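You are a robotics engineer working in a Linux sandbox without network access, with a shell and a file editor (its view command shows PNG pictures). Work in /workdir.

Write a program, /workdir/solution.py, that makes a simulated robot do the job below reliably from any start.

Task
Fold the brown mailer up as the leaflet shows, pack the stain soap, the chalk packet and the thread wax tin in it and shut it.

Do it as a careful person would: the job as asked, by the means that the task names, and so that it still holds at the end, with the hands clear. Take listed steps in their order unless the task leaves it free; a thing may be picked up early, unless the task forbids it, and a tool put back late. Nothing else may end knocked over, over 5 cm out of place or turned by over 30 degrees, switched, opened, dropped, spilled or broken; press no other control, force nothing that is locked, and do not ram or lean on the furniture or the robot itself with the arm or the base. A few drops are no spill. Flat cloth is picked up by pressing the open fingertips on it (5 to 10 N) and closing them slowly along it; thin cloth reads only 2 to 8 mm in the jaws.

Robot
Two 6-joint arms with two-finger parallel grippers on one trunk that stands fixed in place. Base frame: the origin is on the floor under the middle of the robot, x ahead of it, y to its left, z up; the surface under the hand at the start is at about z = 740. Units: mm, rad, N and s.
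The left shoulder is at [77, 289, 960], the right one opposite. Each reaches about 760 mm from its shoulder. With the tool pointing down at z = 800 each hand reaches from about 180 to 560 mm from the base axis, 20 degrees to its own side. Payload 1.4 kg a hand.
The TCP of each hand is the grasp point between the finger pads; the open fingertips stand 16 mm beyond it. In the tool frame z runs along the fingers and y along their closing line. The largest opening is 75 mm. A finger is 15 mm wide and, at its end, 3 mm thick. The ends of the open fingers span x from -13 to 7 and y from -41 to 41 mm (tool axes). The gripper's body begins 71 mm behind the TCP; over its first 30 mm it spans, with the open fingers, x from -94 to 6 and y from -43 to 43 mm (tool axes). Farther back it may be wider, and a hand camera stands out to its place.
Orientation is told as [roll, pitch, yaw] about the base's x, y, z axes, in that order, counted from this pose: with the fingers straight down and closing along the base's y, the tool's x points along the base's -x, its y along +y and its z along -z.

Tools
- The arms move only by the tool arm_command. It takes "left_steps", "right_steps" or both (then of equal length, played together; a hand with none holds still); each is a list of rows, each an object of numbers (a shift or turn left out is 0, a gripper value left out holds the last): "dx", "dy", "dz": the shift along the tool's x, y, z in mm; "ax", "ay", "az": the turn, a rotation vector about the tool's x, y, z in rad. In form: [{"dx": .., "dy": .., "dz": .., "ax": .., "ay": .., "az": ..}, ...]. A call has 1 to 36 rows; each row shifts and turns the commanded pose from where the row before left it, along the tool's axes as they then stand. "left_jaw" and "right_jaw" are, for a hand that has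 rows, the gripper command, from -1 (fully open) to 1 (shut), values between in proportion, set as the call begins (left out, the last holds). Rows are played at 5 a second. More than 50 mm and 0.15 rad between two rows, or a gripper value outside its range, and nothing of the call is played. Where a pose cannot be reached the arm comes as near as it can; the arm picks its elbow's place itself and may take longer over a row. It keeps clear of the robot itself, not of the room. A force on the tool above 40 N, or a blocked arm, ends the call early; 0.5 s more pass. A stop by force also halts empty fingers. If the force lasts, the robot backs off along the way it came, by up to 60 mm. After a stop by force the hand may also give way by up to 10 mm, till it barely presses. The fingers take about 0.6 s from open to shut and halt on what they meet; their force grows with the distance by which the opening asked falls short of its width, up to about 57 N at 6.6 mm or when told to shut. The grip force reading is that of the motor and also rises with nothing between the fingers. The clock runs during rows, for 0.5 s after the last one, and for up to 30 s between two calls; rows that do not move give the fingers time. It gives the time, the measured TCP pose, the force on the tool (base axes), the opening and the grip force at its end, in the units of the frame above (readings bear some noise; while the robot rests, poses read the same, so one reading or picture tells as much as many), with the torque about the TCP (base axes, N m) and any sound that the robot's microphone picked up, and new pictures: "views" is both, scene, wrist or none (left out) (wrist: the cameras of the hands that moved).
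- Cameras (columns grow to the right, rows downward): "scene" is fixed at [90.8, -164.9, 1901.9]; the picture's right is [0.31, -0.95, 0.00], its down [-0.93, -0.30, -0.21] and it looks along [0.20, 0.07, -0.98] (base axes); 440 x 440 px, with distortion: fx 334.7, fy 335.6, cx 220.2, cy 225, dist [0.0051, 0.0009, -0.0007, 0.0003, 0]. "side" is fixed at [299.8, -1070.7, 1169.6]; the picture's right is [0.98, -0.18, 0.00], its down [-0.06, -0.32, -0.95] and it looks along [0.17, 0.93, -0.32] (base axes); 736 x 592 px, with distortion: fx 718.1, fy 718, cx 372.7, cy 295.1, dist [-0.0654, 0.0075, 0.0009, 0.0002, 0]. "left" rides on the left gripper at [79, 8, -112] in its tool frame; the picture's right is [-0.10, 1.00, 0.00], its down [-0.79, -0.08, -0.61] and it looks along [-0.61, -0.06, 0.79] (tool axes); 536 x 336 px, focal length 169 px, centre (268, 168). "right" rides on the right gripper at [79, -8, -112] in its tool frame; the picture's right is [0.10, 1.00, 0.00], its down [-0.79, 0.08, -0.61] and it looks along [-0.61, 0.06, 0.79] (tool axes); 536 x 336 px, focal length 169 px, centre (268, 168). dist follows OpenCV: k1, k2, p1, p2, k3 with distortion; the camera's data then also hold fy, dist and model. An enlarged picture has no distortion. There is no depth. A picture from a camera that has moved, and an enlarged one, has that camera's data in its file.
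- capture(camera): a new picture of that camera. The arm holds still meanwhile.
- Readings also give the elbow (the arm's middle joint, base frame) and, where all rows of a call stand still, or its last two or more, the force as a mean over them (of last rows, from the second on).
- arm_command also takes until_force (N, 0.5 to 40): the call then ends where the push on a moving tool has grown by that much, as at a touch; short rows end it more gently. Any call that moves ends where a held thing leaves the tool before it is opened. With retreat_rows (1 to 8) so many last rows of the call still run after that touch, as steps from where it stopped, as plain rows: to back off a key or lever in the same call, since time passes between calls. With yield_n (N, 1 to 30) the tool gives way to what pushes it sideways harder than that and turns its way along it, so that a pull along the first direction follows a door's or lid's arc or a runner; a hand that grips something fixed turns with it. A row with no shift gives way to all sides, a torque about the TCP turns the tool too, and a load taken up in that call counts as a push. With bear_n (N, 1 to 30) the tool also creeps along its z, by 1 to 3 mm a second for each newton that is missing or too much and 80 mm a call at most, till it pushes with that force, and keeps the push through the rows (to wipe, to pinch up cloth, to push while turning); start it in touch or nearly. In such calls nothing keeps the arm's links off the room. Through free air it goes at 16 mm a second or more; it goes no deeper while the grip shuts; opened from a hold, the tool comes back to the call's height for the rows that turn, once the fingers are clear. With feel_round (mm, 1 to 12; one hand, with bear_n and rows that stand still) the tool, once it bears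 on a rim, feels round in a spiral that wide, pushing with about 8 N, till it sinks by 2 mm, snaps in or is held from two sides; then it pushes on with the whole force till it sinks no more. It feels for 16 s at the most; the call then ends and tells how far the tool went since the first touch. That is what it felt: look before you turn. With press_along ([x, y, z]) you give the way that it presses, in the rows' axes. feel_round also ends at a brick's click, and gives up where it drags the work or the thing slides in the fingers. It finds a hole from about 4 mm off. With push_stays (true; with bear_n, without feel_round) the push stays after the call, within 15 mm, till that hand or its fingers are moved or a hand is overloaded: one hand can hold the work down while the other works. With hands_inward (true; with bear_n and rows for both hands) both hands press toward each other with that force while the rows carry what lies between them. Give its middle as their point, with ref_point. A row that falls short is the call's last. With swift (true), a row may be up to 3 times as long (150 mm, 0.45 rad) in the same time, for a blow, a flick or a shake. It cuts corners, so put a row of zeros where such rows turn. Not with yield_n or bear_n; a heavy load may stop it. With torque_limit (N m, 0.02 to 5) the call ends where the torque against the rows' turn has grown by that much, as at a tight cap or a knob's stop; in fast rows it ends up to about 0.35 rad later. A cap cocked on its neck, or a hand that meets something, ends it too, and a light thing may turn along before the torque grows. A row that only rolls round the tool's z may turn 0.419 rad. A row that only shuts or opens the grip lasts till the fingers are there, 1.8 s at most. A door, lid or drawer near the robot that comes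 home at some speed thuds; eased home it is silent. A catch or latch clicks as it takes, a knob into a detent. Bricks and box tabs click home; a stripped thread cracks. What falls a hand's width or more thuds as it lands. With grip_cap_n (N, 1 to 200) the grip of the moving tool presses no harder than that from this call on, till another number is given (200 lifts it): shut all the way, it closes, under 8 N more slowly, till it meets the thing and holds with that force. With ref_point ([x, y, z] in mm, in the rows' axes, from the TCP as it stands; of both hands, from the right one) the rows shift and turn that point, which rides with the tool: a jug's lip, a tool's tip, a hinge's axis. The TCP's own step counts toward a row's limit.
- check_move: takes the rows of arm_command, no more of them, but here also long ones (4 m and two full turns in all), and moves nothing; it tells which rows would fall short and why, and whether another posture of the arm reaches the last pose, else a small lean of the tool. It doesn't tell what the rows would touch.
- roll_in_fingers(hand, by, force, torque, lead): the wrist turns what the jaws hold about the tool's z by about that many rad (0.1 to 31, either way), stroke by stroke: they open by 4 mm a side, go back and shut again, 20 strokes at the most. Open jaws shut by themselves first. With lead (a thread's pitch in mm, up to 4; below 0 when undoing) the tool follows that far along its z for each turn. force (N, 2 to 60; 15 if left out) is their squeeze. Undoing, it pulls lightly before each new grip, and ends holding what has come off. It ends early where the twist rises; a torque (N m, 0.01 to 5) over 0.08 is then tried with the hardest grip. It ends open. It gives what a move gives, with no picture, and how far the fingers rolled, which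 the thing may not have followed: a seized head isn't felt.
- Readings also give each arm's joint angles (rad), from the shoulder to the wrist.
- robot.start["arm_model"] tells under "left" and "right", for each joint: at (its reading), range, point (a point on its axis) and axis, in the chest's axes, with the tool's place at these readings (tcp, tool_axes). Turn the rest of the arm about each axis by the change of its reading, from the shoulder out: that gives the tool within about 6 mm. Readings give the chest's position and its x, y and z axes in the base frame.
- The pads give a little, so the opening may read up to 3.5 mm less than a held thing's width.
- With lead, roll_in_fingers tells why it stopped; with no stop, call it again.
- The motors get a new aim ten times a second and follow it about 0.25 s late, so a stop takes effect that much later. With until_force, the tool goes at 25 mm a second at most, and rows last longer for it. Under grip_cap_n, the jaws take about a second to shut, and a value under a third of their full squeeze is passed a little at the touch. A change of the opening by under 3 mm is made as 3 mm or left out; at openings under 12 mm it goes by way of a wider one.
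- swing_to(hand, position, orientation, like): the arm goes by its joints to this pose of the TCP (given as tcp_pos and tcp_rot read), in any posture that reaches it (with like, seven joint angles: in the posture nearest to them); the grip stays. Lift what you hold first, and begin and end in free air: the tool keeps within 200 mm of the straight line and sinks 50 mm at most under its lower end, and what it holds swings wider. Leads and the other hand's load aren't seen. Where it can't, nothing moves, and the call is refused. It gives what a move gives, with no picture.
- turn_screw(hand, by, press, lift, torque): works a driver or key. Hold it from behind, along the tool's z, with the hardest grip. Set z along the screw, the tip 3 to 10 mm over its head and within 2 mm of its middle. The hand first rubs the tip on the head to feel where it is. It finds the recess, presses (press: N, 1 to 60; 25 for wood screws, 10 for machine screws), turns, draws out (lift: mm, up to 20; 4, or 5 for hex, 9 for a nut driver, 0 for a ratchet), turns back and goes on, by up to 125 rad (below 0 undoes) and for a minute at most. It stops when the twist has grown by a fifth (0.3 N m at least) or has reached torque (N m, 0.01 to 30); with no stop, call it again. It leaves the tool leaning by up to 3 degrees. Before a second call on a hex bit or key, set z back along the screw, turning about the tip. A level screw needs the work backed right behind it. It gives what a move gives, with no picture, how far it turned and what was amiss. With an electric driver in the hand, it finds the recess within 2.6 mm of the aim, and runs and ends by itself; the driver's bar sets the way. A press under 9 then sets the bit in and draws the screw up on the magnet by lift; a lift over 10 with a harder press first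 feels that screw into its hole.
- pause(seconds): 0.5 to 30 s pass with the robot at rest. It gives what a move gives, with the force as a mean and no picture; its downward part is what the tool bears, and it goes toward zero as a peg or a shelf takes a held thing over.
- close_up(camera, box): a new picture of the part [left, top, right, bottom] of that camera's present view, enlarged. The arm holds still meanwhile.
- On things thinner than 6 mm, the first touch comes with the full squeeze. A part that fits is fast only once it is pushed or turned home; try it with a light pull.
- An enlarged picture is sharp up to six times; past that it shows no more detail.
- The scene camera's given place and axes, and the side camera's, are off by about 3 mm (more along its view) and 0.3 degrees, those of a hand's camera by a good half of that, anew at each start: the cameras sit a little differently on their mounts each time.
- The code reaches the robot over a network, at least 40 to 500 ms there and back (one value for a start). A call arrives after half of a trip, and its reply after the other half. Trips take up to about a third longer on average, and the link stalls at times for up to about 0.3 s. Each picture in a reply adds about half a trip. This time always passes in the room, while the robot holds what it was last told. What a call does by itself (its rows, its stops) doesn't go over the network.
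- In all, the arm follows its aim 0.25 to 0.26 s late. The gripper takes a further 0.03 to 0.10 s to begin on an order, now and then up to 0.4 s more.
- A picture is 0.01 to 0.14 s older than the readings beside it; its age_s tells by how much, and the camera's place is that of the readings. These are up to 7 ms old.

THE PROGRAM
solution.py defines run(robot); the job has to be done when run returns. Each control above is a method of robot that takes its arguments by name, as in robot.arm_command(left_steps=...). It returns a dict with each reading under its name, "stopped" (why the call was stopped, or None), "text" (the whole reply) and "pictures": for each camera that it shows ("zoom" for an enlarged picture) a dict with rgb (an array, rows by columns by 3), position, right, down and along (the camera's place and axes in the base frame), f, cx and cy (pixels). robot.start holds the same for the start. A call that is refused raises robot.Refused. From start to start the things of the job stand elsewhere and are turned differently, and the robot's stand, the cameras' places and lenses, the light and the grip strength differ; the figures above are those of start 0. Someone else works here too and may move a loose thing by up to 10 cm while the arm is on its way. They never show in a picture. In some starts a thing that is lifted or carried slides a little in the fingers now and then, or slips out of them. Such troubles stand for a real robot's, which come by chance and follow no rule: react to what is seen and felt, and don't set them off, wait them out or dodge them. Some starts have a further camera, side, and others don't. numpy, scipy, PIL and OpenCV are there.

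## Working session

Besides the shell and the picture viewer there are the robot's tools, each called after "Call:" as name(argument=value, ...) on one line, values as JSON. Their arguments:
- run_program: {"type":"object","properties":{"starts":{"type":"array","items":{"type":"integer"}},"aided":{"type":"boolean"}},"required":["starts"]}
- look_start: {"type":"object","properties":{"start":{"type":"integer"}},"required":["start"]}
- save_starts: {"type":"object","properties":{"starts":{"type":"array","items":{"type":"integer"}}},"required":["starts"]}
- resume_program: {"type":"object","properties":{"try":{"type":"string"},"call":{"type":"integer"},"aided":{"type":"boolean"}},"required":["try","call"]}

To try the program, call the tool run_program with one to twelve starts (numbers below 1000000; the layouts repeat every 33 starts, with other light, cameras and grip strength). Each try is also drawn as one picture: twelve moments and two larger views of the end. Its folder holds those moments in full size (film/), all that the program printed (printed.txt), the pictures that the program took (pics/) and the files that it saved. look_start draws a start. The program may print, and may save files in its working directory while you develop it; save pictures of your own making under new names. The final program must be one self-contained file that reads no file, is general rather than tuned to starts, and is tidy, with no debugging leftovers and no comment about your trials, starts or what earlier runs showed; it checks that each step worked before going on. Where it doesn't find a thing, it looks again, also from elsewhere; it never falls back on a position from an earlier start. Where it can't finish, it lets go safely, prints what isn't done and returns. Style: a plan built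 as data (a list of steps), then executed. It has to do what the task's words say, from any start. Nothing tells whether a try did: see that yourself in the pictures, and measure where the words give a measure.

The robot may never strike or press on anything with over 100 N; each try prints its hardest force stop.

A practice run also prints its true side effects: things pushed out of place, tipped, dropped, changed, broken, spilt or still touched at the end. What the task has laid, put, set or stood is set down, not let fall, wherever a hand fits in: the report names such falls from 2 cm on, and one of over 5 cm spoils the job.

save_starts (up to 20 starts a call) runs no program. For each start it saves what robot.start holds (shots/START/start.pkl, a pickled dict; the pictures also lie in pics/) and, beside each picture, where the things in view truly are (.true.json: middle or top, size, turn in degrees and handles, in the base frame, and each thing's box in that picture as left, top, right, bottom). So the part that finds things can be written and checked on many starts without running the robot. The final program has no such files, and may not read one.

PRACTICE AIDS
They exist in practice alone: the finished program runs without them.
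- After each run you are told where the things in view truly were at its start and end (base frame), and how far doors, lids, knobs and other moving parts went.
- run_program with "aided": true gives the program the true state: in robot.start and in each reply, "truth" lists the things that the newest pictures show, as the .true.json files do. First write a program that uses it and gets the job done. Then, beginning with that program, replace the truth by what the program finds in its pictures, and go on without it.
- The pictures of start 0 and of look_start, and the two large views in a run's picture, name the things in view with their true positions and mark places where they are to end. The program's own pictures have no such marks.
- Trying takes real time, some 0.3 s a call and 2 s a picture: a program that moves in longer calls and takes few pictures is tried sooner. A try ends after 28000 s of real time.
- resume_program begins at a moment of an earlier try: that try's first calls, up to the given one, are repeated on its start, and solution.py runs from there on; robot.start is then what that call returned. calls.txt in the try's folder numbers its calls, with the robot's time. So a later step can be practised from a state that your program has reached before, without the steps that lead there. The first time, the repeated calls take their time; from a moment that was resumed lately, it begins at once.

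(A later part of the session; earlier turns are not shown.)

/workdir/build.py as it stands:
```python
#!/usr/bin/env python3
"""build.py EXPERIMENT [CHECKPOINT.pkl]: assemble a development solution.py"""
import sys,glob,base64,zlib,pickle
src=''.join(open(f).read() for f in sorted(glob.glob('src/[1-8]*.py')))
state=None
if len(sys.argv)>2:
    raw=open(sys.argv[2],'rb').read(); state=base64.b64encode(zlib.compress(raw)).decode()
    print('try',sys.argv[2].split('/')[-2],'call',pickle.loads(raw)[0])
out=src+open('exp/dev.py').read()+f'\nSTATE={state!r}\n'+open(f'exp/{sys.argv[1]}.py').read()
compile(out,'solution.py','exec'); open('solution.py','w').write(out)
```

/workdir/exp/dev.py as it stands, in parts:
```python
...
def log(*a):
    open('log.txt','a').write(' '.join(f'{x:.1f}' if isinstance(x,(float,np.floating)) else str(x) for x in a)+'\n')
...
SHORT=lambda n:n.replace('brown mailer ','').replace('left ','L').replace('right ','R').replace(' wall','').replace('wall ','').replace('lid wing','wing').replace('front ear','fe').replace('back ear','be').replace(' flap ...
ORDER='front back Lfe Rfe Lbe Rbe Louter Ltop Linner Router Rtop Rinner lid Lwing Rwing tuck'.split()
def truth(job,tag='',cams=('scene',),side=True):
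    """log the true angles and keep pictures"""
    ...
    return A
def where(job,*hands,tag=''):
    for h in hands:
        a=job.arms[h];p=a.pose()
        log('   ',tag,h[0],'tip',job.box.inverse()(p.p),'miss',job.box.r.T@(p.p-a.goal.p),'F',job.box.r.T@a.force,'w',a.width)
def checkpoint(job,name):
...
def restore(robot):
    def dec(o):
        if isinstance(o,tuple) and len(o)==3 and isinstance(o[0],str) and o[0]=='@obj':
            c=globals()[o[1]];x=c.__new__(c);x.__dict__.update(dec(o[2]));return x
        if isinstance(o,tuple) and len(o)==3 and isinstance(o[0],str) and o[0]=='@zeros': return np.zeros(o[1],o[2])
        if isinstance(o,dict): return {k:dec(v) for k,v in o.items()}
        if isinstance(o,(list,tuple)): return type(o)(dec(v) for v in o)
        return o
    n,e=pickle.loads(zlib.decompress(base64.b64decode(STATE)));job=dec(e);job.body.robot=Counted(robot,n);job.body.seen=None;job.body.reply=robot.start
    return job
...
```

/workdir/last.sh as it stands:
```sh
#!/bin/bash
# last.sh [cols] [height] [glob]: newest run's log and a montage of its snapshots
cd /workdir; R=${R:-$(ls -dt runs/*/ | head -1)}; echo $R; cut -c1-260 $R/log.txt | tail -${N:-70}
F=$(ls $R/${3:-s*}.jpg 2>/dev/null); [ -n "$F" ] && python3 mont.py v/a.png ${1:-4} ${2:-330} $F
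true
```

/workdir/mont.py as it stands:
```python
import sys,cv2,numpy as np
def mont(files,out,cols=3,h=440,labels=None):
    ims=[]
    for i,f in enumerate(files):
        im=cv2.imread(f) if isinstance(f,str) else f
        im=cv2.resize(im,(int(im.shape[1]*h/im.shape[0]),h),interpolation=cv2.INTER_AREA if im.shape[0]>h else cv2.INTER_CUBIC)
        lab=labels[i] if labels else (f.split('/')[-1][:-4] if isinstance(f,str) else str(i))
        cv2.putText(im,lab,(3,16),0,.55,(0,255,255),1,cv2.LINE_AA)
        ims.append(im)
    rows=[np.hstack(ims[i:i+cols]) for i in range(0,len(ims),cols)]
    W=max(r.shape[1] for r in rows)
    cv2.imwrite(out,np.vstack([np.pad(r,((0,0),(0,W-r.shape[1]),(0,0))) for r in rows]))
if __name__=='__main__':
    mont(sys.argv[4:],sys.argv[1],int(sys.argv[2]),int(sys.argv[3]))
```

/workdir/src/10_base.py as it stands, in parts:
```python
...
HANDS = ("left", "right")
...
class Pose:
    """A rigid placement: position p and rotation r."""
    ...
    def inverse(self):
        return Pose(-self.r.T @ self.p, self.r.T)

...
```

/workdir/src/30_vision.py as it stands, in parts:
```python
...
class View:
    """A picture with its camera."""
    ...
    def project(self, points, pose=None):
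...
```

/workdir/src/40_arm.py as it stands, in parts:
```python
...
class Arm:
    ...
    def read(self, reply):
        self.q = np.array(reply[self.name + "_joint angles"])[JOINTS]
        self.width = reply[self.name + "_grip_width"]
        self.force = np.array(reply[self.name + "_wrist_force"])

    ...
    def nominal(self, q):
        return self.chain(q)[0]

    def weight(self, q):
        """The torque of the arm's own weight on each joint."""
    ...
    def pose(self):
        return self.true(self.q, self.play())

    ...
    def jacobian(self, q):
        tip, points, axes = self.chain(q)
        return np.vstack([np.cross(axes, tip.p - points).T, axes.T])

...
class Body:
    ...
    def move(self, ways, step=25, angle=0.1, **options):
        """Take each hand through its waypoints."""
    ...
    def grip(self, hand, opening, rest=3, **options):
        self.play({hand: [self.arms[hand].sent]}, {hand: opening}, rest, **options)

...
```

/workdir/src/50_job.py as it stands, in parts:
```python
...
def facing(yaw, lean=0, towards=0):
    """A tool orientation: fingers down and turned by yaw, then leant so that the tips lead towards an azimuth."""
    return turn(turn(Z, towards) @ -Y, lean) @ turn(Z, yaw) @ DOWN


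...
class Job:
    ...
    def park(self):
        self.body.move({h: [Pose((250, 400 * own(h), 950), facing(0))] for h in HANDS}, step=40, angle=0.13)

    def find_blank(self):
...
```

Call:
resume_program(try="007_start11", call=33, aided=true)

```text
start 11: the program ran to its end; ended at 127 s after 36 calls; force stops 0; side effects: order box is still touched; picture: runs/008_start11/film.png
truly, at the start (base frame, mm): brown mailer middle [386.0, 27.0, 741.0], turned -90.0 degrees; stain soap middle [674.0, 365.0, 749.0], turned -121.0 degrees; brown mailer inside top [390.0, 27.0, 743.0], turned -90.0 degrees; chalk packet middle [663.0, 255.0, 748.0], turned 104.0 degrees; thread wax tin middle [617.0, -275.0, 748.0], turned -91.0 degrees; brown mailer right front ear middle [291.0, -100.0, 741.0], turned to -0.0 degrees (shut 90.0, open 0.0); brown mailer right outer wall middle [385.0, -111.0, 741.0], turned to 0.0 degrees (shut 90.0, open 0.0); brown mailer right wall top middle [385.0, -149.0, 741.0], turned to 0.0 degrees (shut 90.0, open 0.0); brown mailer right inner wall middle [385.0, -186.0, 741.0], turned to 0.0 degrees (shut 90.0, open 0.0); brown mailer front wall middle [290.0, 27.0, 741.0], turned to 0.0 degrees (shut 90.0, open 0.0); brown mailer right back ear middle [480.0, -101.0, 741.0], turned to 0.0 degrees (shut 90.0, open 0.0); brown mailer back wall middle [482.0, 27.0, 741.0], turned to -0.0 degrees (shut 90.0, open 0.0); brown mailer right lid wing middle [576.0, -92.0, 741.0], turned to 0.0 degrees (shut 90.0, open 0.0); brown mailer left front ear middle [292.0, 155.0, 741.0], turned to -0.0 degrees (shut 90.0, open 0.0); brown mailer left outer wall middle [386.0, 165.0, 741.0], turned to 0.0 degrees (shut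 90.0, open 0.0); brown mailer left inner wall middle [387.0, 240.0, 741.0], turned to 0.0 degrees (shut 90.0, open 0.0)
truly, at the end (base frame, mm): brown mailer middle [386.0, 31.0, 741.0], turned -90.0 degrees; stain soap middle [674.0, 365.0, 749.0], turned -121.0 degrees; brown mailer inside top [390.0, 31.0, 743.0], turned -90.0 degrees; chalk packet middle [663.0, 255.0, 748.0], turned 104.0 degrees; thread wax tin middle [617.0, -275.0, 748.0], turned -91.0 degrees; brown mailer right outer wall middle [385.0, -107.0, 741.0], turned to 0.0 degrees (shut 90.0, open 0.0); brown mailer front wall middle [290.0, 32.0, 742.0], turned to 0.0 degrees (shut 90.0, open 0.0); brown mailer left front ear middle [293.0, 160.0, 742.0], turned to -0.0 degrees (shut 90.0, open 0.0); brown mailer right wall top middle [385.0, -145.0, 742.0], turned to -0.0 degrees (shut 90.0, open 0.0); brown mailer right back ear middle [480.0, -97.0, 741.0], turned to 0.0 degrees (shut 90.0, open 0.0); brown mailer right front ear middle [290.0, -96.0, 742.0], turned to 0.0 degrees (shut 90.0, open 0.0); brown mailer back wall middle [482.0, 30.0, 741.0], turned to 0.0 degrees (shut 90.0, open 0.0); brown mailer right inner wall middle [384.0, -182.0, 742.0], turned to -0.0 degrees (shut 90.0, open 0.0); brown mailer left outer wall middle [387.0, 169.0, 742.0], turned to 0.0 degrees (shut 90.0, open 0.0); brown mailer left wall top middle [388.0, 207.0, 742.0], turned to -0.0 degrees (shut 90.0, open 0.0); brown mailer right lid wing middle [576.0, -88.0, 742.0], turned to 0.0 degrees (shut 90.0, open 0.0)
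truly, parts that move: brown mailer right front ear turns from 90 (shut) to 0 (open) degrees: -0 at the start, -0 to -0 on the way, 0 at the end; brown mailer right outer wall turns from 90 (shut) to 0 (open) degrees: 0 at the start, 0 to 0 on the way, 0 at the end; brown mailer right wall top turns from 90 (shut) to 0 (open) degrees: 0 at the start, 0 to 0 on the way, -0 at the end; brown mailer right inner wall turns from 90 (shut) to 0 (open) degrees: 0 at the start, 0 to 0 on the way, -0 at the end; brown mailer front wall turns from 90 (shut) to 0 (open) degrees: 0 at the start, 0 to 0 on the way, 0 at the end; brown mailer right back ear turns from 90 (shut) to 0 (open) degrees: 0 at the start, 0 to 0 on the way, 0 at the end; brown mailer back wall turns from 90 (shut) to 0 (open) degrees: -0 at the start, -0 to -0 on the way, 0 at the end; brown mailer right lid wing turns from 90 (shut) to 0 (open) degrees: 0 at the start, 0 to 0 on the way, 0 at the end
```

```bash
cd /workdir && ./last.sh
```

```text
runs/008_start11/
     r tip [ 423.5 -136.3  210.2] miss [-0.  -1.2  0.2] F [-0.9 -1.3 -2.5] w 75.0
     r tip [ 423.5 -136.3  210.2] miss [-0.  -1.2  0.2] F [-0.9 -1.3 -2.5] w 75.0
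     l tip [-377.  -139.4  210.8] miss [-0.6  0.8  0.8] F [ 0.9  1.  -1.2] w 75.0
     l tip [-377.  -139.4  210.8] miss [-0.6  0.8  0.8] F [ 0.9  1.  -1.2] w 75.0
[41] ready:  | ? Lbe,Linner,lid,Lwing,tuck | ([386.0, 30.0, 741.0], -90.0, 0)
     l tip [-377.  -139.4  210.8] miss [-0.6  0.8  0.8] F [ 0.9  1.  -1.2] w 75.0
     l tip [-377.  -139.4  210.8] miss [-0.6  0.8  0.8] F [ 0.9  1.  -1.2] w 75.0
[45] lift15:  | ? Lbe,Linner,lid,Lwing,tuck | ([386.0, 30.0, 741.0], -90.0, 0)
     l tip [-377.  -139.4  210.8] miss [-0.6  0.8  0.8] F [ 0.9  1.  -1.2] w 75.0
[48] lift30:  | ? Lbe,Linner,lid,Lwing,tuck | ([386.0, 30.0, 741.0], -90.0, 0)
     l tip [-377.  -139.4  210.8] miss [-0.6  0.8  0.8] F [ 0.9  1.  -1.2] w 75.0
[51] lift60:  | ? Lbe,Linner,lid,Lwing,tuck | ([386.0, 30.0, 741.0], -90.0, 0)
     l tip [-377.  -139.4  210.8] miss [-0.6  0.8  0.8] F [ 0.9  1.  -1.2] w 75.0
[53] at60:  | ? Lbe,Linner,lid,Lwing,tuck | ([386.0, 30.0, 741.0], -90.0, 0)
[55] rel60:  | ? Lbe,Linner,lid,Lwing,tuck | ([386.0, 30.0, 741.0], -90.0, 0)
     l tip [-377.  -139.4  210.8] miss [-0.6  0.8  0.8] F [ 0.9  1.  -1.2] w 75.0
[57] at90:  | ? Lbe,lid,Lwing,Rwing,tuck | ([386.0, 30.0, 741.0], -90.0, 0)
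[59] rel90:  | ? Lbe,Linner,lid,Lwing,tuck | ([386.0, 30.0, 741.0], -90.0, 0)
     l tip [-377.  -139.4  210.8] miss [-0.6  0.8  0.8] F [ 0.9  1.  -1.2] w 75.0
[61] at120:  | ? Linner,lid,Lwing,Rwing,tuck | ([386.0, 30.0, 741.0], -90.0, 0)
[63] rel120:  | ? Lbe,Linner,lid,Lwing,tuck | ([386.0, 31.0, 741.0], -90.0, 0)
     l tip [-377.  -139.4  210.8] miss [-0.6  0.8  0.8] F [ 0.9  1.  -1.2] w 75.0
[65] at150:  | ? Linner,lid,Lwing,Rwing,tuck | ([386.0, 31.0, 741.0], -90.0, 0)
[67] rel150:  | ? Lbe,Linner,lid,Lwing,tuck | ([386.0, 31.0, 741.0], -90.0, 0)
[69] later:  | ? Lbe,Linner,lid,Lwing,tuck | ([386.0, 31.0, 741.0], -90.0, 0)
```

View /workdir/v/a.png

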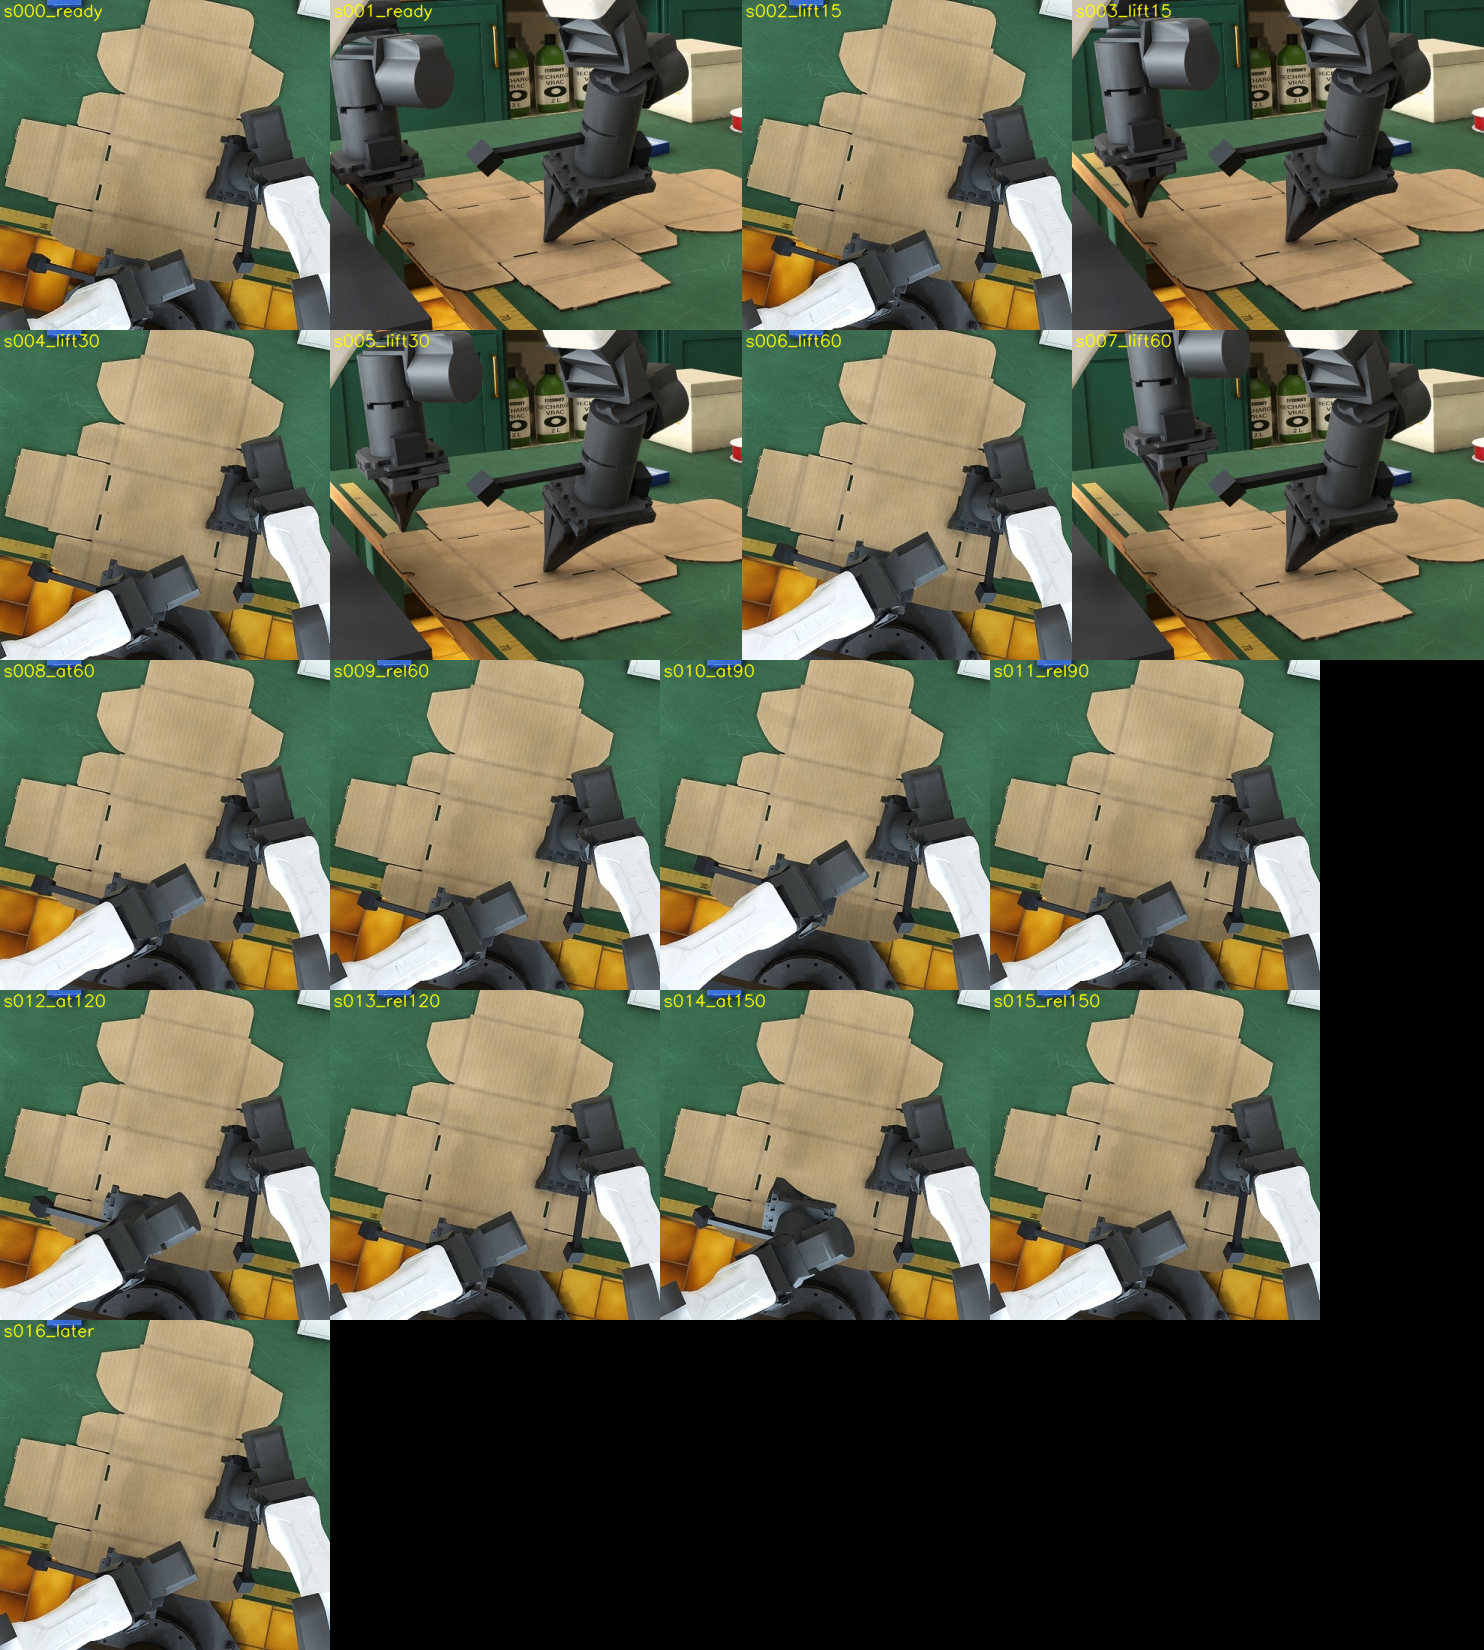

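```bash
cd /workdir && python3 - <<'EOF'
s=open('exp/dev.py').read()
s=s.replace("job.body.seen=None;job.body.reply=robot.start","job.body.seen=None;job.body.reply=robot.start;job.arms=job.body.arms")
s=s.replace("def where(","""def zoom(job,tag,point,size=80,cam='side'):
    b=job.body; v=View(job.sidecam['side']) if cam=='side' else b.scene
    u=v.project(point);k=max(size/2*v.focal[0]/v.pose.inverse()(point)[2],20)
    r=b.robot.close_up(camera=cam,box=[int(u[0]-k),int(u[1]-k*.8),int(u[0]+k),int(u[1]+k*.8)])
    cv2.imwrite(f's{len(_SNAP):03d}_{tag}.jpg',r['pictures']['zoom']['rgb'][:,:,::-1]); _SNAP.append((tag,None))
    A={SHORT(t['name']):t['now'] for t in r.get('truth',[]) if 'now' in t}
    log(f'[{b.robot.n}] {tag}:',' '.join(f'{k}={A[k]:.0f}' for k in ORDER if k in A and abs(A[k])>.5))
    return A
def where(""")
open('exp/dev.py','w').write(s)
EOF
cat > exp/e4.py <<'EOF'
def experiment(job):
    b=job.body
    def P(x,y,z,yaw,lean=0,tow=0): return Pose(job.box((x,y,z)),facing(yaw,lean,tow))
    b.grip('left',0);b.grip('right',0)
    b.move({'right':[P(80,10,120,0,10,90),P(80,10,20,0,10,90)]}); where(job,'right')
    b.move({'right':[P(80,10,-15,0,10,90)]},step=8); where(job,'right')
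    for lean,push in ((3,10),(14,10),(14,18)):
        b.move({'left':[P(-60,-142,60,-90,lean,0),P(-60,-142,15,-90,lean,0)]}); where(job,'left')
        b.move({'left':[P(-60,-142,-2,-90,lean,0)]},step=5); where(job,'left')
        zoom(job,'ready',job.box((-60,-130,15)),110)
        b.move({'left':[P(-60,-133+push,-1,-90,lean,0)]},step=4); where(job,'left')
        zoom(job,'push',job.box((-60,-130,15)),110)
        for z in (3,7,15):
            b.move({'left':[P(-60,-133+push,z,-90,lean,0)]},step=2); where(job,'left')
            zoom(job,f'lift{z}',job.box((-60,-130,15)),110)
    truth(job,'end')
EOF
./build.py e4 runs/007_start11/ck_cal.pkl
```

```text
try 007_start11 call 33
```

Call:
resume_program(try="007_start11", call=33, aided=true)

```text
start 11: the program ran to its end; ended at 96 s after 39 calls; force stops 0; side effects: order box is still touched; picture: runs/009_start11/film.png
truly, at the start (base frame, mm): brown mailer middle [386.0, 27.0, 741.0], turned -90.0 degrees; stain soap middle [674.0, 365.0, 749.0], turned -121.0 degrees; brown mailer inside top [390.0, 27.0, 743.0], turned -90.0 degrees; chalk packet middle [663.0, 255.0, 748.0], turned 104.0 degrees; thread wax tin middle [617.0, -275.0, 748.0], turned -91.0 degrees; brown mailer right front ear middle [291.0, -100.0, 741.0], turned to -0.0 degrees (shut 90.0, open 0.0); brown mailer right outer wall middle [385.0, -111.0, 741.0], turned to 0.0 degrees (shut 90.0, open 0.0); brown mailer right wall top middle [385.0, -149.0, 741.0], turned to 0.0 degrees (shut 90.0, open 0.0); brown mailer right inner wall middle [385.0, -186.0, 741.0], turned to 0.0 degrees (shut 90.0, open 0.0); brown mailer front wall middle [290.0, 27.0, 741.0], turned to 0.0 degrees (shut 90.0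, open 0.0); brown mailer right back ear middle [480.0, -101.0, 741.0], turned to 0.0 degrees (shut 90.0, open 0.0); brown mailer back wall middle [482.0, 27.0, 741.0], turned to -0.0 degrees (shut 90.0, open 0.0); brown mailer right lid wing middle [576.0, -92.0, 741.0], turned to 0.0 degrees (shut 90.0, open 0.0); brown mailer left front ear middle [292.0, 155.0, 741.0], turned to -0.0 degrees (shut 90.0, open 0.0); brown mailer left outer wall middle [386.0, 165.0, 741.0], turned to 0.0 degrees (shut 90.0, open 0.0); brown mailer left inner wall middle [387.0, 240.0, 741.0], turned to 0.0 degrees (shut 90.0, open 0.0)
truly, at the end (base frame, mm): brown mailer middle [387.0, 28.0, 741.0], turned -91.0 degrees; stain soap middle [674.0, 365.0, 749.0], turned -121.0 degrees; brown mailer inside top [391.0, 28.0, 743.0], turned -91.0 degrees; chalk packet middle [663.0, 255.0, 748.0], turned 104.0 degrees; thread wax tin middle [617.0, -275.0, 748.0], turned -91.0 degrees; brown mailer right outer wall middle [385.0, -110.0, 741.0], turned to 0.0 degrees (shut 90.0, open 0.0); brown mailer front wall middle [291.0, 29.0, 741.0], turned to 0.0 degrees (shut 90.0, open 0.0); brown mailer left front ear middle [294.0, 157.0, 742.0], turned to 0.0 degrees (shut 90.0, open 0.0); brown mailer right wall top middle [384.0, -148.0, 742.0], turned to -0.0 degrees (shut 90.0, open 0.0); brown mailer right back ear middle [480.0, -101.0, 742.0], turned to 0.0 degrees (shut 90.0, open 0.0); brown mailer right front ear middle [290.0, -98.0, 742.0], turned to 0.0 degrees (shut 90.0, open 0.0); brown mailer back wall middle [483.0, 26.0, 741.0], turned to 0.0 degrees (shut 90.0, open 0.0); brown mailer right inner wall middle [384.0, -185.0, 742.0], turned to -0.0 degrees (shut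 90.0, open 0.0); brown mailer left outer wall middle [389.0, 166.0, 742.0], turned to -0.0 degrees (shut 90.0, open 0.0); brown mailer left wall top middle [390.0, 204.0, 742.0], turned to -0.0 degrees (shut 90.0, open 0.0); brown mailer right lid wing middle [576.0, -93.0, 742.0], turned to 0.0 degrees (shut 90.0, open 0.0)
truly, parts that move: brown mailer right front ear turns from 90 (shut) to 0 (open) degrees: -0 at the start, -0 to -0 on the way, 0 at the end; brown mailer right outer wall turns from 90 (shut) to 0 (open) degrees: 0 at the start, 0 to 0 on the way, 0 at the end; brown mailer right wall top turns from 90 (shut) to 0 (open) degrees: 0 at the start, 0 to 0 on the way, -0 at the end; brown mailer right inner wall turns from 90 (shut) to 0 (open) degrees: 0 at the start, 0 to 0 on the way, -0 at the end; brown mailer front wall turns from 90 (shut) to 0 (open) degrees: 0 at the start, 0 to 0 on the way, 0 at the end; brown mailer right back ear turns from 90 (shut) to 0 (open) degrees: 0 at the start, 0 to 0 on the way, 0 at the end; brown mailer back wall turns from 90 (shut) to 0 (open) degrees: -0 at the start, -0 to -0 on the way, 0 at the end; brown mailer right lid wing turns from 90 (shut) to 0 (open) degrees: 0 at the start, 0 to 0 on the way, 0 at the end
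```

```bash
cd /workdir && ./last.sh 5 240
```

```text
runs/009_start11/
     r tip [83.3  9.4 23.2] miss [ 3.3 -0.6  3.2] F [0.9 0.7 1.8] w 0.0
     r tip [80.9 12.2  1.9] miss [ 0.9  2.2 16.9] F [0.4 1.  9.6] w 0.0
     l tip [ -60.5 -145.1   15.3] miss [-0.5 -3.1  0.3] F [0.1 0.5 1.8] w 0.0
     l tip [ -59.  -143.     0.5] miss [ 1.  -1.   2.5] F [-0.5  0.3  2.1] w 0.0
[40] ready: 
     l tip [ -56.4 -121.4    2. ] miss [3.6 1.6 3. ] F [-2.8 -3.2  1. ] w 0.0
[42] push: 
     l tip [ -57.6 -121.5    3.5] miss [2.4 1.5 0.5] F [ 1.3 -0.2 -2.2] w 0.0
[44] lift3: 
     l tip [ -57.4 -121.5    7.5] miss [2.6 1.5 0.5] F [ 1.6  0.1 -2.1] w 0.0
[46] lift7: 
     l tip [ -59.8 -122.6   15.1] miss [0.2 0.4 0.1] F [-0.1 -0.3 -3. ] w 0.0
[48] lift15: 
     l tip [ -64.9 -145.    15.3] miss [-4.9 -3.   0.3] F [ 0.5 -0.1  1.3] w 0.0
     l tip [ -59.4 -143.7   -0.4] miss [ 0.6 -1.7  1.6] F [-1.   0.7  2.2] w 0.0
[51] ready: 
     l tip [ -58.5 -130.4   -0.7] miss [ 1.5 -7.4  0.3] F [-3.4 -4.4  1.1] w 0.0
[53] push: 
     l tip [ -60.8 -129.9    0.8] miss [-0.8 -6.9 -2.2] F [ 0.7 -1.8 -3.9] w 0.0
[55] lift3: 
     l tip [ -56.7 -127.2    6.2] miss [ 3.3 -4.2 -0.8] F [ 0.2  0.1 -3.1] w 0.0
[57] lift7: 
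     l tip [ -55.7 -126.6   13.4] miss [ 4.3 -3.6 -1.6] F [ 1.  -1.3 -3.2] w 0.0
[59] lift15: 
     l tip [ -69.  -143.6   15.3] miss [-9.  -1.6  0.3] F [0.4 0.4 2.4] w 0.0
     l tip [ -61.2 -139.9    0.5] miss [-1.2  2.1  2.5] F [-0.3  0.7  2.1] w 0.0
[62] ready: 
     l tip [ -55.8 -114.6    2.1] miss [4.2 0.4 3.1] F [-3.3 -2.7  1.6] w 0.0
[64] push: 
     l tip [ -57.8 -114.8    3.6] miss [2.2 0.2 0.6] F [ 0.1 -0.7 -3.1] w 0.0
[66] lift3: 
     l tip [ -58.  -115.3    6.8] miss [ 2.  -0.3 -0.2] F [-0.3 -1.6 -2.1] w 0.0
[68] lift7: 
     l tip [ -58.4 -115.2   14.9] miss [ 1.6 -0.2 -0.1] F [-0.1 -1.4 -3.2] w 0.0
[70] lift15: 
[72] end:  | ? Lbe,Linner,lid,Lwing,tuck | ([387.0, 28.0, 741.0], -91.0, 0)
```

View /workdir/v/a.png

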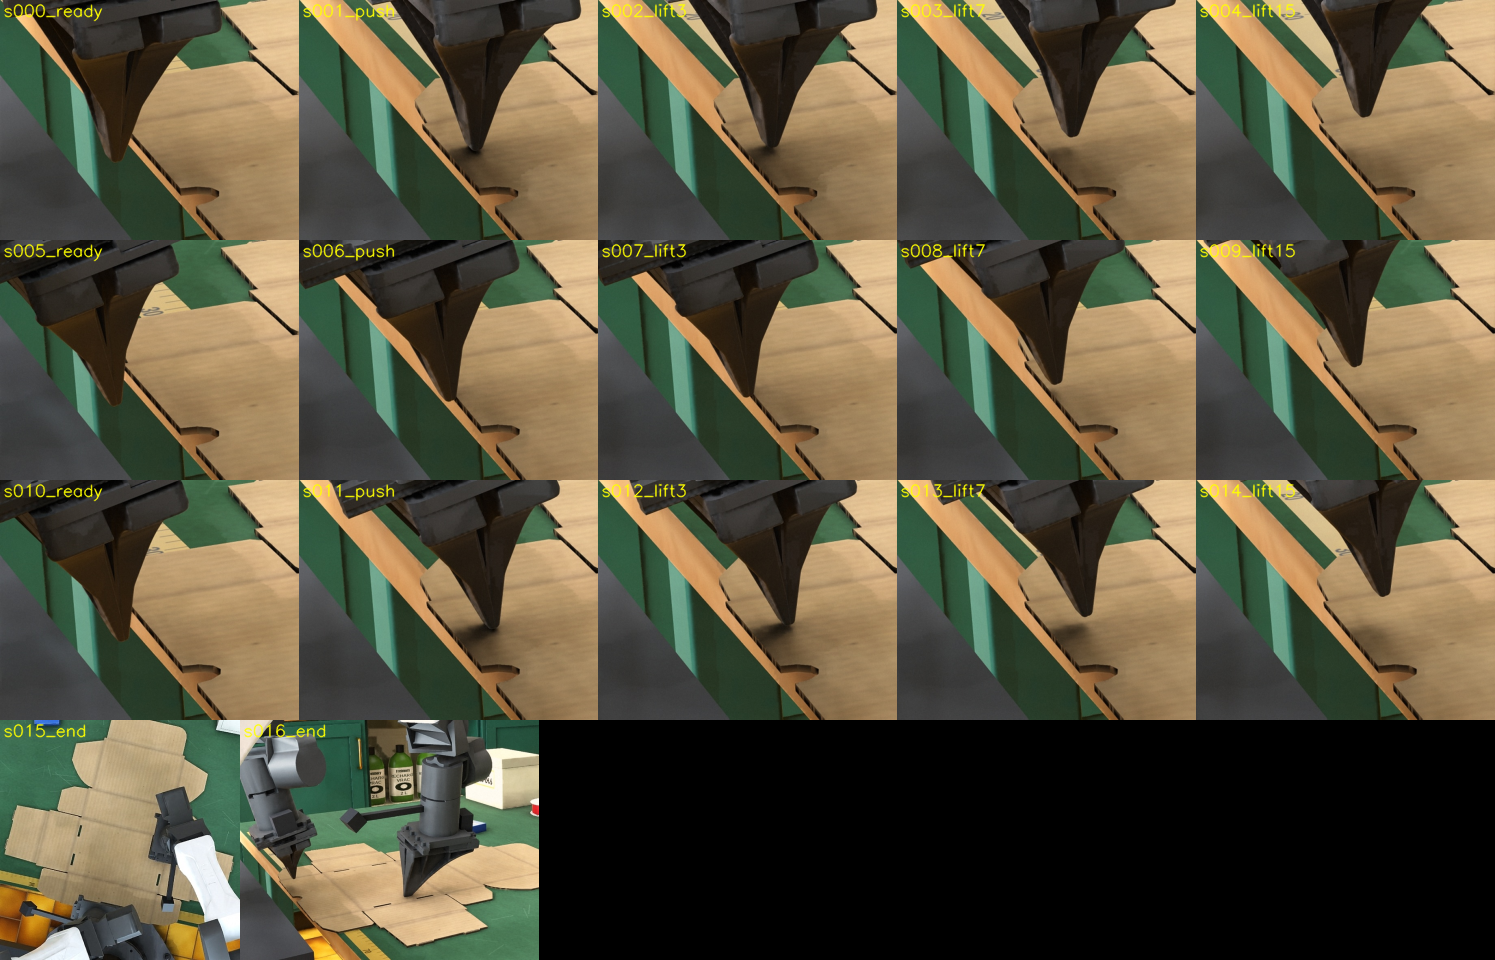

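```bash
cd /workdir && cat > exp/e5.py <<'EOF'
def experiment(job):
    b=job.body
    def P(x,y,z,yaw,lean=0,tow=0): return Pose(job.box((x,y,z)),facing(yaw,lean,tow))
    b.grip('left',0);b.grip('right',0)
    def both(y,z): return {'left':[P(-130,y,z,0)],'right':[P(130,y,z,0)]}
    b.move(both(0,120)); b.move(both(0,15)); b.move(both(0,-10),step=8); where(job,*HANDS)
    b.move(both(75,-10),step=8); where(job,*HANDS)
    b.move(both(75,15),step=8); b.move(both(75,120)); job.park(); job.find_blank(); log(job.box.p,job.box.yaw); truth(job,'dragged')
    checkpoint(job,'drag')
    b.move({'right':[P(80,10,120,20,20,70),P(80,10,20,20,20,70)]}); where(job,'right')
    b.move({'right':[P(80,10,-30,20,20,70)]},step=8); where(job,'right')
    for lean,push in ((14,12),(14,22),(30,12),(30,22)):
        log('lean',lean,'push',push)
        b.move({'left':[P(-40,-145,60,-90,lean,0),P(-40,-145,15,-90,lean,0)]})
        b.move({'left':[P(-40,-145,-7,-90,lean,0)]},step=5); where(job,'left')
        b.move({'left':[P(-40,-133+push,-7,-90,lean,0)]},step=4); where(job,'left')
        zoom(job,'push',job.box((-40,-130,10)),90)
        for z in (1,5,12):
            b.move({'left':[P(-40,-133+push,z,-90,lean,0)]},step=2); where(job,'left')
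            zoom(job,f'lift{z}',job.box((-40,-130,10)),90)
        b.move({'left':[P(-40,-145,12,-90,lean,0)]},step=5)
    truth(job,'end')
EOF
./build.py e5 runs/007_start11/ck_cal.pkl
```

```text
try 007_start11 call 33
```

Call:
resume_program(try="007_start11", call=33, aided=true)

```text
start 11: the program ran to its end; ended at 125 s after 51 calls; force stops 1, the hardest at 40 N; side effects: order box is still touched; picture: runs/010_start11/film.png
truly, at the start (base frame, mm): brown mailer middle [386.0, 27.0, 741.0], turned -90.0 degrees; stain soap middle [674.0, 365.0, 749.0], turned -121.0 degrees; brown mailer inside top [390.0, 27.0, 743.0], turned -90.0 degrees; chalk packet middle [663.0, 255.0, 748.0], turned 104.0 degrees; thread wax tin middle [617.0, -275.0, 748.0], turned -91.0 degrees; brown mailer right front ear middle [291.0, -100.0, 741.0], turned to -0.0 degrees (shut 90.0, open 0.0); brown mailer right outer wall middle [385.0, -111.0, 741.0], turned to 0.0 degrees (shut 90.0, open 0.0); brown mailer right wall top middle [385.0, -149.0, 741.0], turned to 0.0 degrees (shut 90.0, open 0.0); brown mailer right inner wall middle [385.0, -186.0, 741.0], turned to 0.0 degrees (shut 90.0, open 0.0); brown mailer front wall middle [290.0, 27.0, 741.0], turned to 0.0 degrees (shut 90.0, open 0.0); brown mailer right back ear middle [480.0, -101.0, 741.0], turned to 0.0 degrees (shut 90.0, open 0.0); brown mailer back wall middle [482.0, 27.0, 741.0], turned to -0.0 degrees (shut 90.0, open 0.0); brown mailer right lid wing middle [576.0, -92.0, 741.0], turned to 0.0 degrees (shut 90.0, open 0.0); brown mailer left front ear middle [292.0, 155.0, 741.0], turned to -0.0 degrees (shut 90.0, open 0.0); brown mailer left outer wall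 middle [386.0, 165.0, 741.0], turned to 0.0 degrees (shut 90.0, open 0.0); brown mailer left inner wall middle [387.0, 240.0, 741.0], turned to 0.0 degrees (shut 90.0, open 0.0)
truly, at the end (base frame, mm): brown mailer middle [438.0, 30.0, 741.0], turned -94.0 degrees; stain soap middle [674.0, 365.0, 749.0], turned -121.0 degrees; brown mailer inside top [442.0, 30.0, 743.0], turned -94.0 degrees; chalk packet middle [663.0, 255.0, 748.0], turned 104.0 degrees; thread wax tin middle [617.0, -275.0, 748.0], turned -91.0 degrees; brown mailer front wall middle [342.0, 37.0, 742.0], turned to 0.1 degrees (shut 90.0, open 0.0); brown mailer right outer wall middle [428.0, -107.0, 742.0], turned to 0.1 degrees (shut 90.0, open 0.0); brown mailer right wall top middle [426.0, -145.0, 742.0], turned to 0.1 degrees (shut 90.0, open 0.0); brown mailer right back ear middle [524.0, -103.0, 742.0], turned to 0.0 degrees (shut 90.0, open 0.0); brown mailer right front ear middle [335.0, -91.0, 742.0], turned to 0.1 degrees (shut 90.0, open 0.0); brown mailer left front ear middle [352.0, 164.0, 742.0], turned to 0.0 degrees (shut 90.0, open 0.0); brown mailer back wall middle [534.0, 24.0, 742.0], turned to 0.0 degrees (shut 90.0, open 0.0); brown mailer right inner wall middle [424.0, -182.0, 742.0], turned to -0.0 degrees (shut 90.0, open 0.0); brown mailer left outer wall middle [447.0, 168.0, 742.0], turned to 0.0 degrees (shut 90.0, open 0.0); brown mailer right lid wing middle [620.0, -100.0, 742.0], turned to 0.0 degrees (shut 90.0, open 0.0); brown mailer lid middle [628.0, 18.0, 742.0], turned to -0.0 degrees (shut 90.0, open 0.0)
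truly, parts that move: brown mailer right front ear turns from 90 (shut) to 0 (open) degrees: -0 at the start, -0 to 0.1 on the way, 0.1 at the end; brown mailer right outer wall turns from 90 (shut) to 0 (open) degrees: 0 at the start, 0 to 0.1 on the way, 0.1 at the end; brown mailer right wall top turns from 90 (shut) to 0 (open) degrees: 0 at the start, 0 to 0.1 on the way, 0.1 at the end; brown mailer right inner wall turns from 90 (shut) to 0 (open) degrees: 0 at the start, 0 to 0 on the way, -0 at the end; brown mailer front wall turns from 90 (shut) to 0 (open) degrees: 0 at the start, 0 to 0.2 on the way, 0.1 at the end; brown mailer right back ear turns from 90 (shut) to 0 (open) degrees: 0 at the start, 0 to 0 on the way, 0 at the end; brown mailer back wall turns from 90 (shut) to 0 (open) degrees: -0 at the start, -0 to -0 on the way, 0 at the end; brown mailer right lid wing turns from 90 (shut) to 0 (open) degrees: 0 at the start, 0 to 0 on the way, 0 at the end
```

```bash
cd /workdir && ./last.sh 4 260 's*[hft]*[h0-9]'
```

```text
runs/010_start11/
     l tip [-131.7   -0.     0.2] miss [-1.7 -0.  10.2] F [-1.2 -0.8  7.2] w 0.0
     r tip [127.   -0.    1.6] miss [-3.  -0.  11.6] F [1.1 0.5 7.6] w 0.0
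     l tip [-126.6   61.7    0.7] miss [  3.4 -13.3  10.7] F [-1.  -7.3  5. ] w 0.0
     r tip [126.   57.2   2.1] miss [ -4.  -17.8  12.1] F [ 2.3 -8.6  5.8] w 0.0
[430.7  21.9 740. ] -90.2
[46] dragged:  | ? front,back,Rbe,lid,Lwing,Rwing,tuck | ([429.0, 26.0, 742.0], -90.0, 0)
checkpoint drag at call 46
     r tip [82.   6.4 21.5] miss [ 2.  -3.6  1.5] F [0.8 0.3 1.6] w 0.0
     r tip [79.4 10.2  2.1] miss [-0.6  0.2 32.1] F [ 5.9 -4.7 18.2] w 0.0
lean 14 push 12
     l tip [ -43.  -146.9   -1.8] miss [-3.  -1.9  5.2] F [-0.4 -1.   7.7] w 0.0
     l tip [ -43.9 -143.1   -2.1] miss [ -3.9 -22.1   4.9] F [-2.3 -9.   8.3] w 0.0
[52] push: 
     l tip [ -39.6 -131.    -0.2] miss [  0.4 -10.   -1.2] F [ 0.  -1.4 -3.2] w 0.0
[54] lift1: 
     l tip [ -39.8 -131.1   -0.2] miss [  0.2 -10.1  -5.2] F [-0.9 -1.2 -3.8] w 0.0
[56] lift5: 
     l tip [ -35.5 -126.4    9. ] miss [ 4.5 -5.4 -3. ] F [-0.8 -1.  -3.3] w 0.0
[58] lift12: 
lean 14 push 22
     l tip [ -41.3 -144.2   -1.8] miss [-1.3  0.8  5.2] F [-0.9 -1.5  7.1] w 0.0
     l tip [ -41.9 -136.7   -1.8] miss [ -1.9 -25.7   5.2] F [-3.1 -8.8  9.6] w 0.0
[63] push: 
     l tip [ -42.4 -127.8   -1. ] miss [ -2.4 -16.8  -2. ] F [-0.2 -2.9 -1.7] w 0.0
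[65] lift1: 
     l tip [ -42.4 -127.8   -0.4] miss [ -2.4 -16.8  -5.4] F [ 1.2 -1.7 -3.6] w 0.0
[67] lift5: 
     l tip [ -37.9 -119.4    9.9] miss [ 2.1 -8.4 -2.1] F [ 0.5 -1.1 -1.8] w 0.0
[69] lift12: 
lean 30 push 12
     l tip [ -41.8 -147.6   -1. ] miss [-1.8 -2.6  6. ] F [-0.5 -3.   9.7] w 0.0
     l tip [ -40.5 -138.6   -0.7] miss [ -0.5 -17.6   6.3] F [ -2.3 -13.3  15.2] w 0.0
[74] push: 
     l tip [ -39.6 -126.3    0.3] miss [ 0.4 -5.3 -0.7] F [-0.2 -1.5 -3.3] w 0.0
[76] lift1: 
     l tip [ -39.  -126.     1.1] miss [ 1.  -5.  -3.9] F [ 1.  -2.  -3.8] w 0.0
[78] lift5: 
     l tip [ -36.  -123.9    8.6] miss [ 4.  -2.9 -3.4] F [-0.4 -1.2 -2.6] w 0.0
[80] lift12: 
lean 30 push 22
     l tip [ -43.2 -145.7   -1. ] miss [-3.2 -0.7  6. ] F [ 0.6 -1.8  6.7] w 0.0
   note 84 ['stops so far: 1, the hardest at 40 N']
Traceback (most recent call last):
  File "solution.py", line 646, in run
    try: experiment(job)
         ~~~~~~~~~~^^^^^
  File "solution.py", line 665, in experiment
    b.move({'left':[P(-40,-133+push,-7,-90,lean,0)]},step=4); where(job,'left')
    ~~~~~~^^^^^^^^^^^^^^^^^^^^^^^^^^^^^^^^^^^^^^^^^^^^^^^^^^
  File "solution.py", line 480, in move
    self.play(commands, **options)
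    ~~~~~~~~~^^^^^^^^^^^^^^^^^^^^^
  File "solution.py", line 456, in play
    raise Failed(f"the arm was stopped: {self.reply['stopped'] or [k + str(v) for k, v in self.reply.items() if 'as far as' in k]}")
<run_path>.Failed: the arm was stopped: stopped in row 9 (left hand): the force on the tool passed its limit at 40 N (the readings are from after the stop); the commanded pose is now the measured one
```

View /workdir/v/a.png

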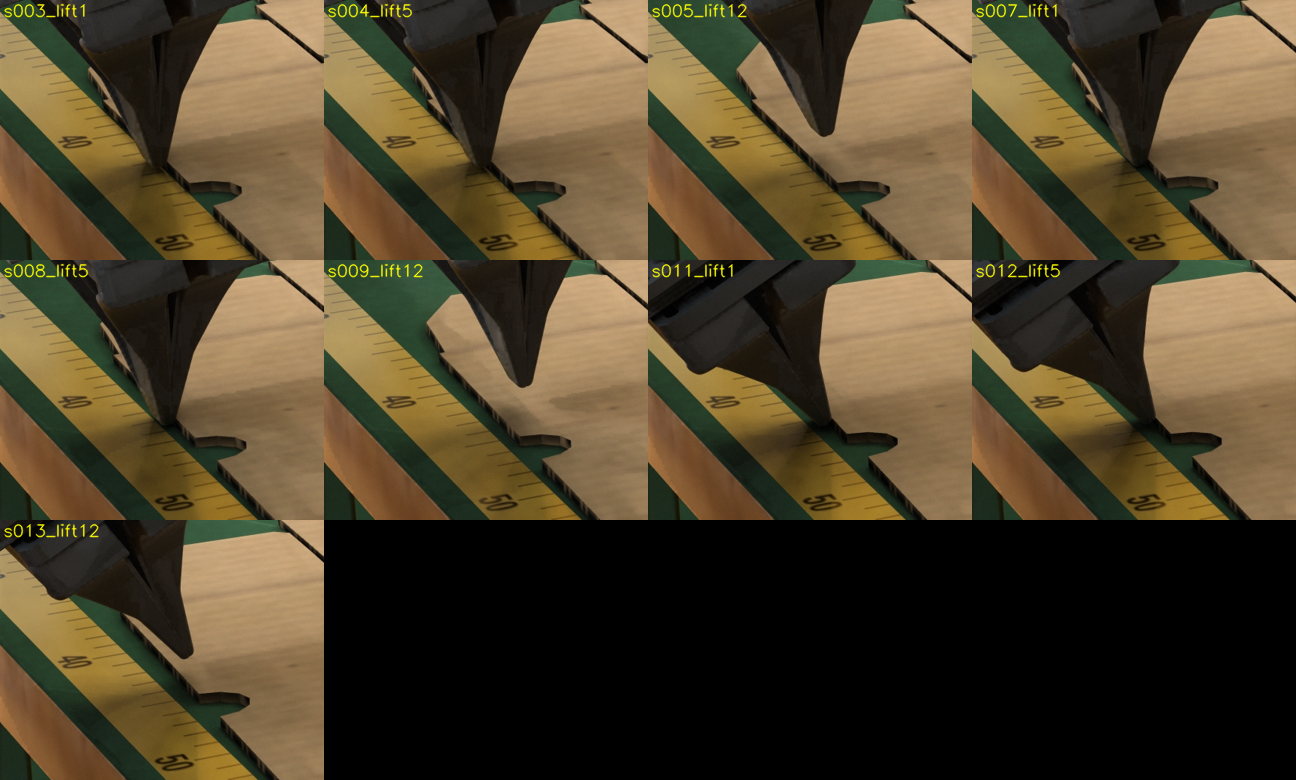

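```bash
cd /workdir && cat > exp/e6.py <<'EOF'
def experiment(job):
    b=job.body; data=[]
    def P(x,y,z,yaw,lean=0,tow=0): return Pose(job.box((x,y,z)),facing(yaw,lean,tow))
    def rec(h):
        a=job.arms[h];r=b.reply
        data.append((h,a.q.copy(),a.sent.copy(),a.force.copy(),np.array(r[h+'_torque']),a.jacobian(a.q),a.nominal(a.q).r,a.weight(a.q),a.pose().p))
        pickle.dump(data,open('data.pkl','wb'))
    rng=np.random.default_rng(0)
    for h,s in (('left',-1),('right',1)):
      for (x,y,yaw,lean,tow) in ((s*200,-150,0,0,0),(s*230,110,s*60,20,s*90)):
        b.move({h:[P(x,y,100,yaw,lean,tow),P(x,y,15,yaw,lean,tow)]},rest=2); rec(h)
        b.move({h:[P(x,y,-18,yaw,lean,tow)]},step=6,rest=2); rec(h)
        for i in range(7):
            d=rng.normal(0,6,3)
            b.move({h:[P(x+d[0],y+d[1],-18+d[2]*.5,yaw+rng.normal(0,4),lean,tow)]},step=6,rest=2); rec(h)
        b.move({h:[P(x,y,100,yaw,lean,tow)]},rest=2); rec(h)
EOF
sed -i 's/(s\*200,-150,0,0,0)/(s*200,-100,0,0,0)/' exp/e6.py; ./build.py e6 runs/010_start11/ck_drag.pkl
```

```text
try 010_start11 call 46
```

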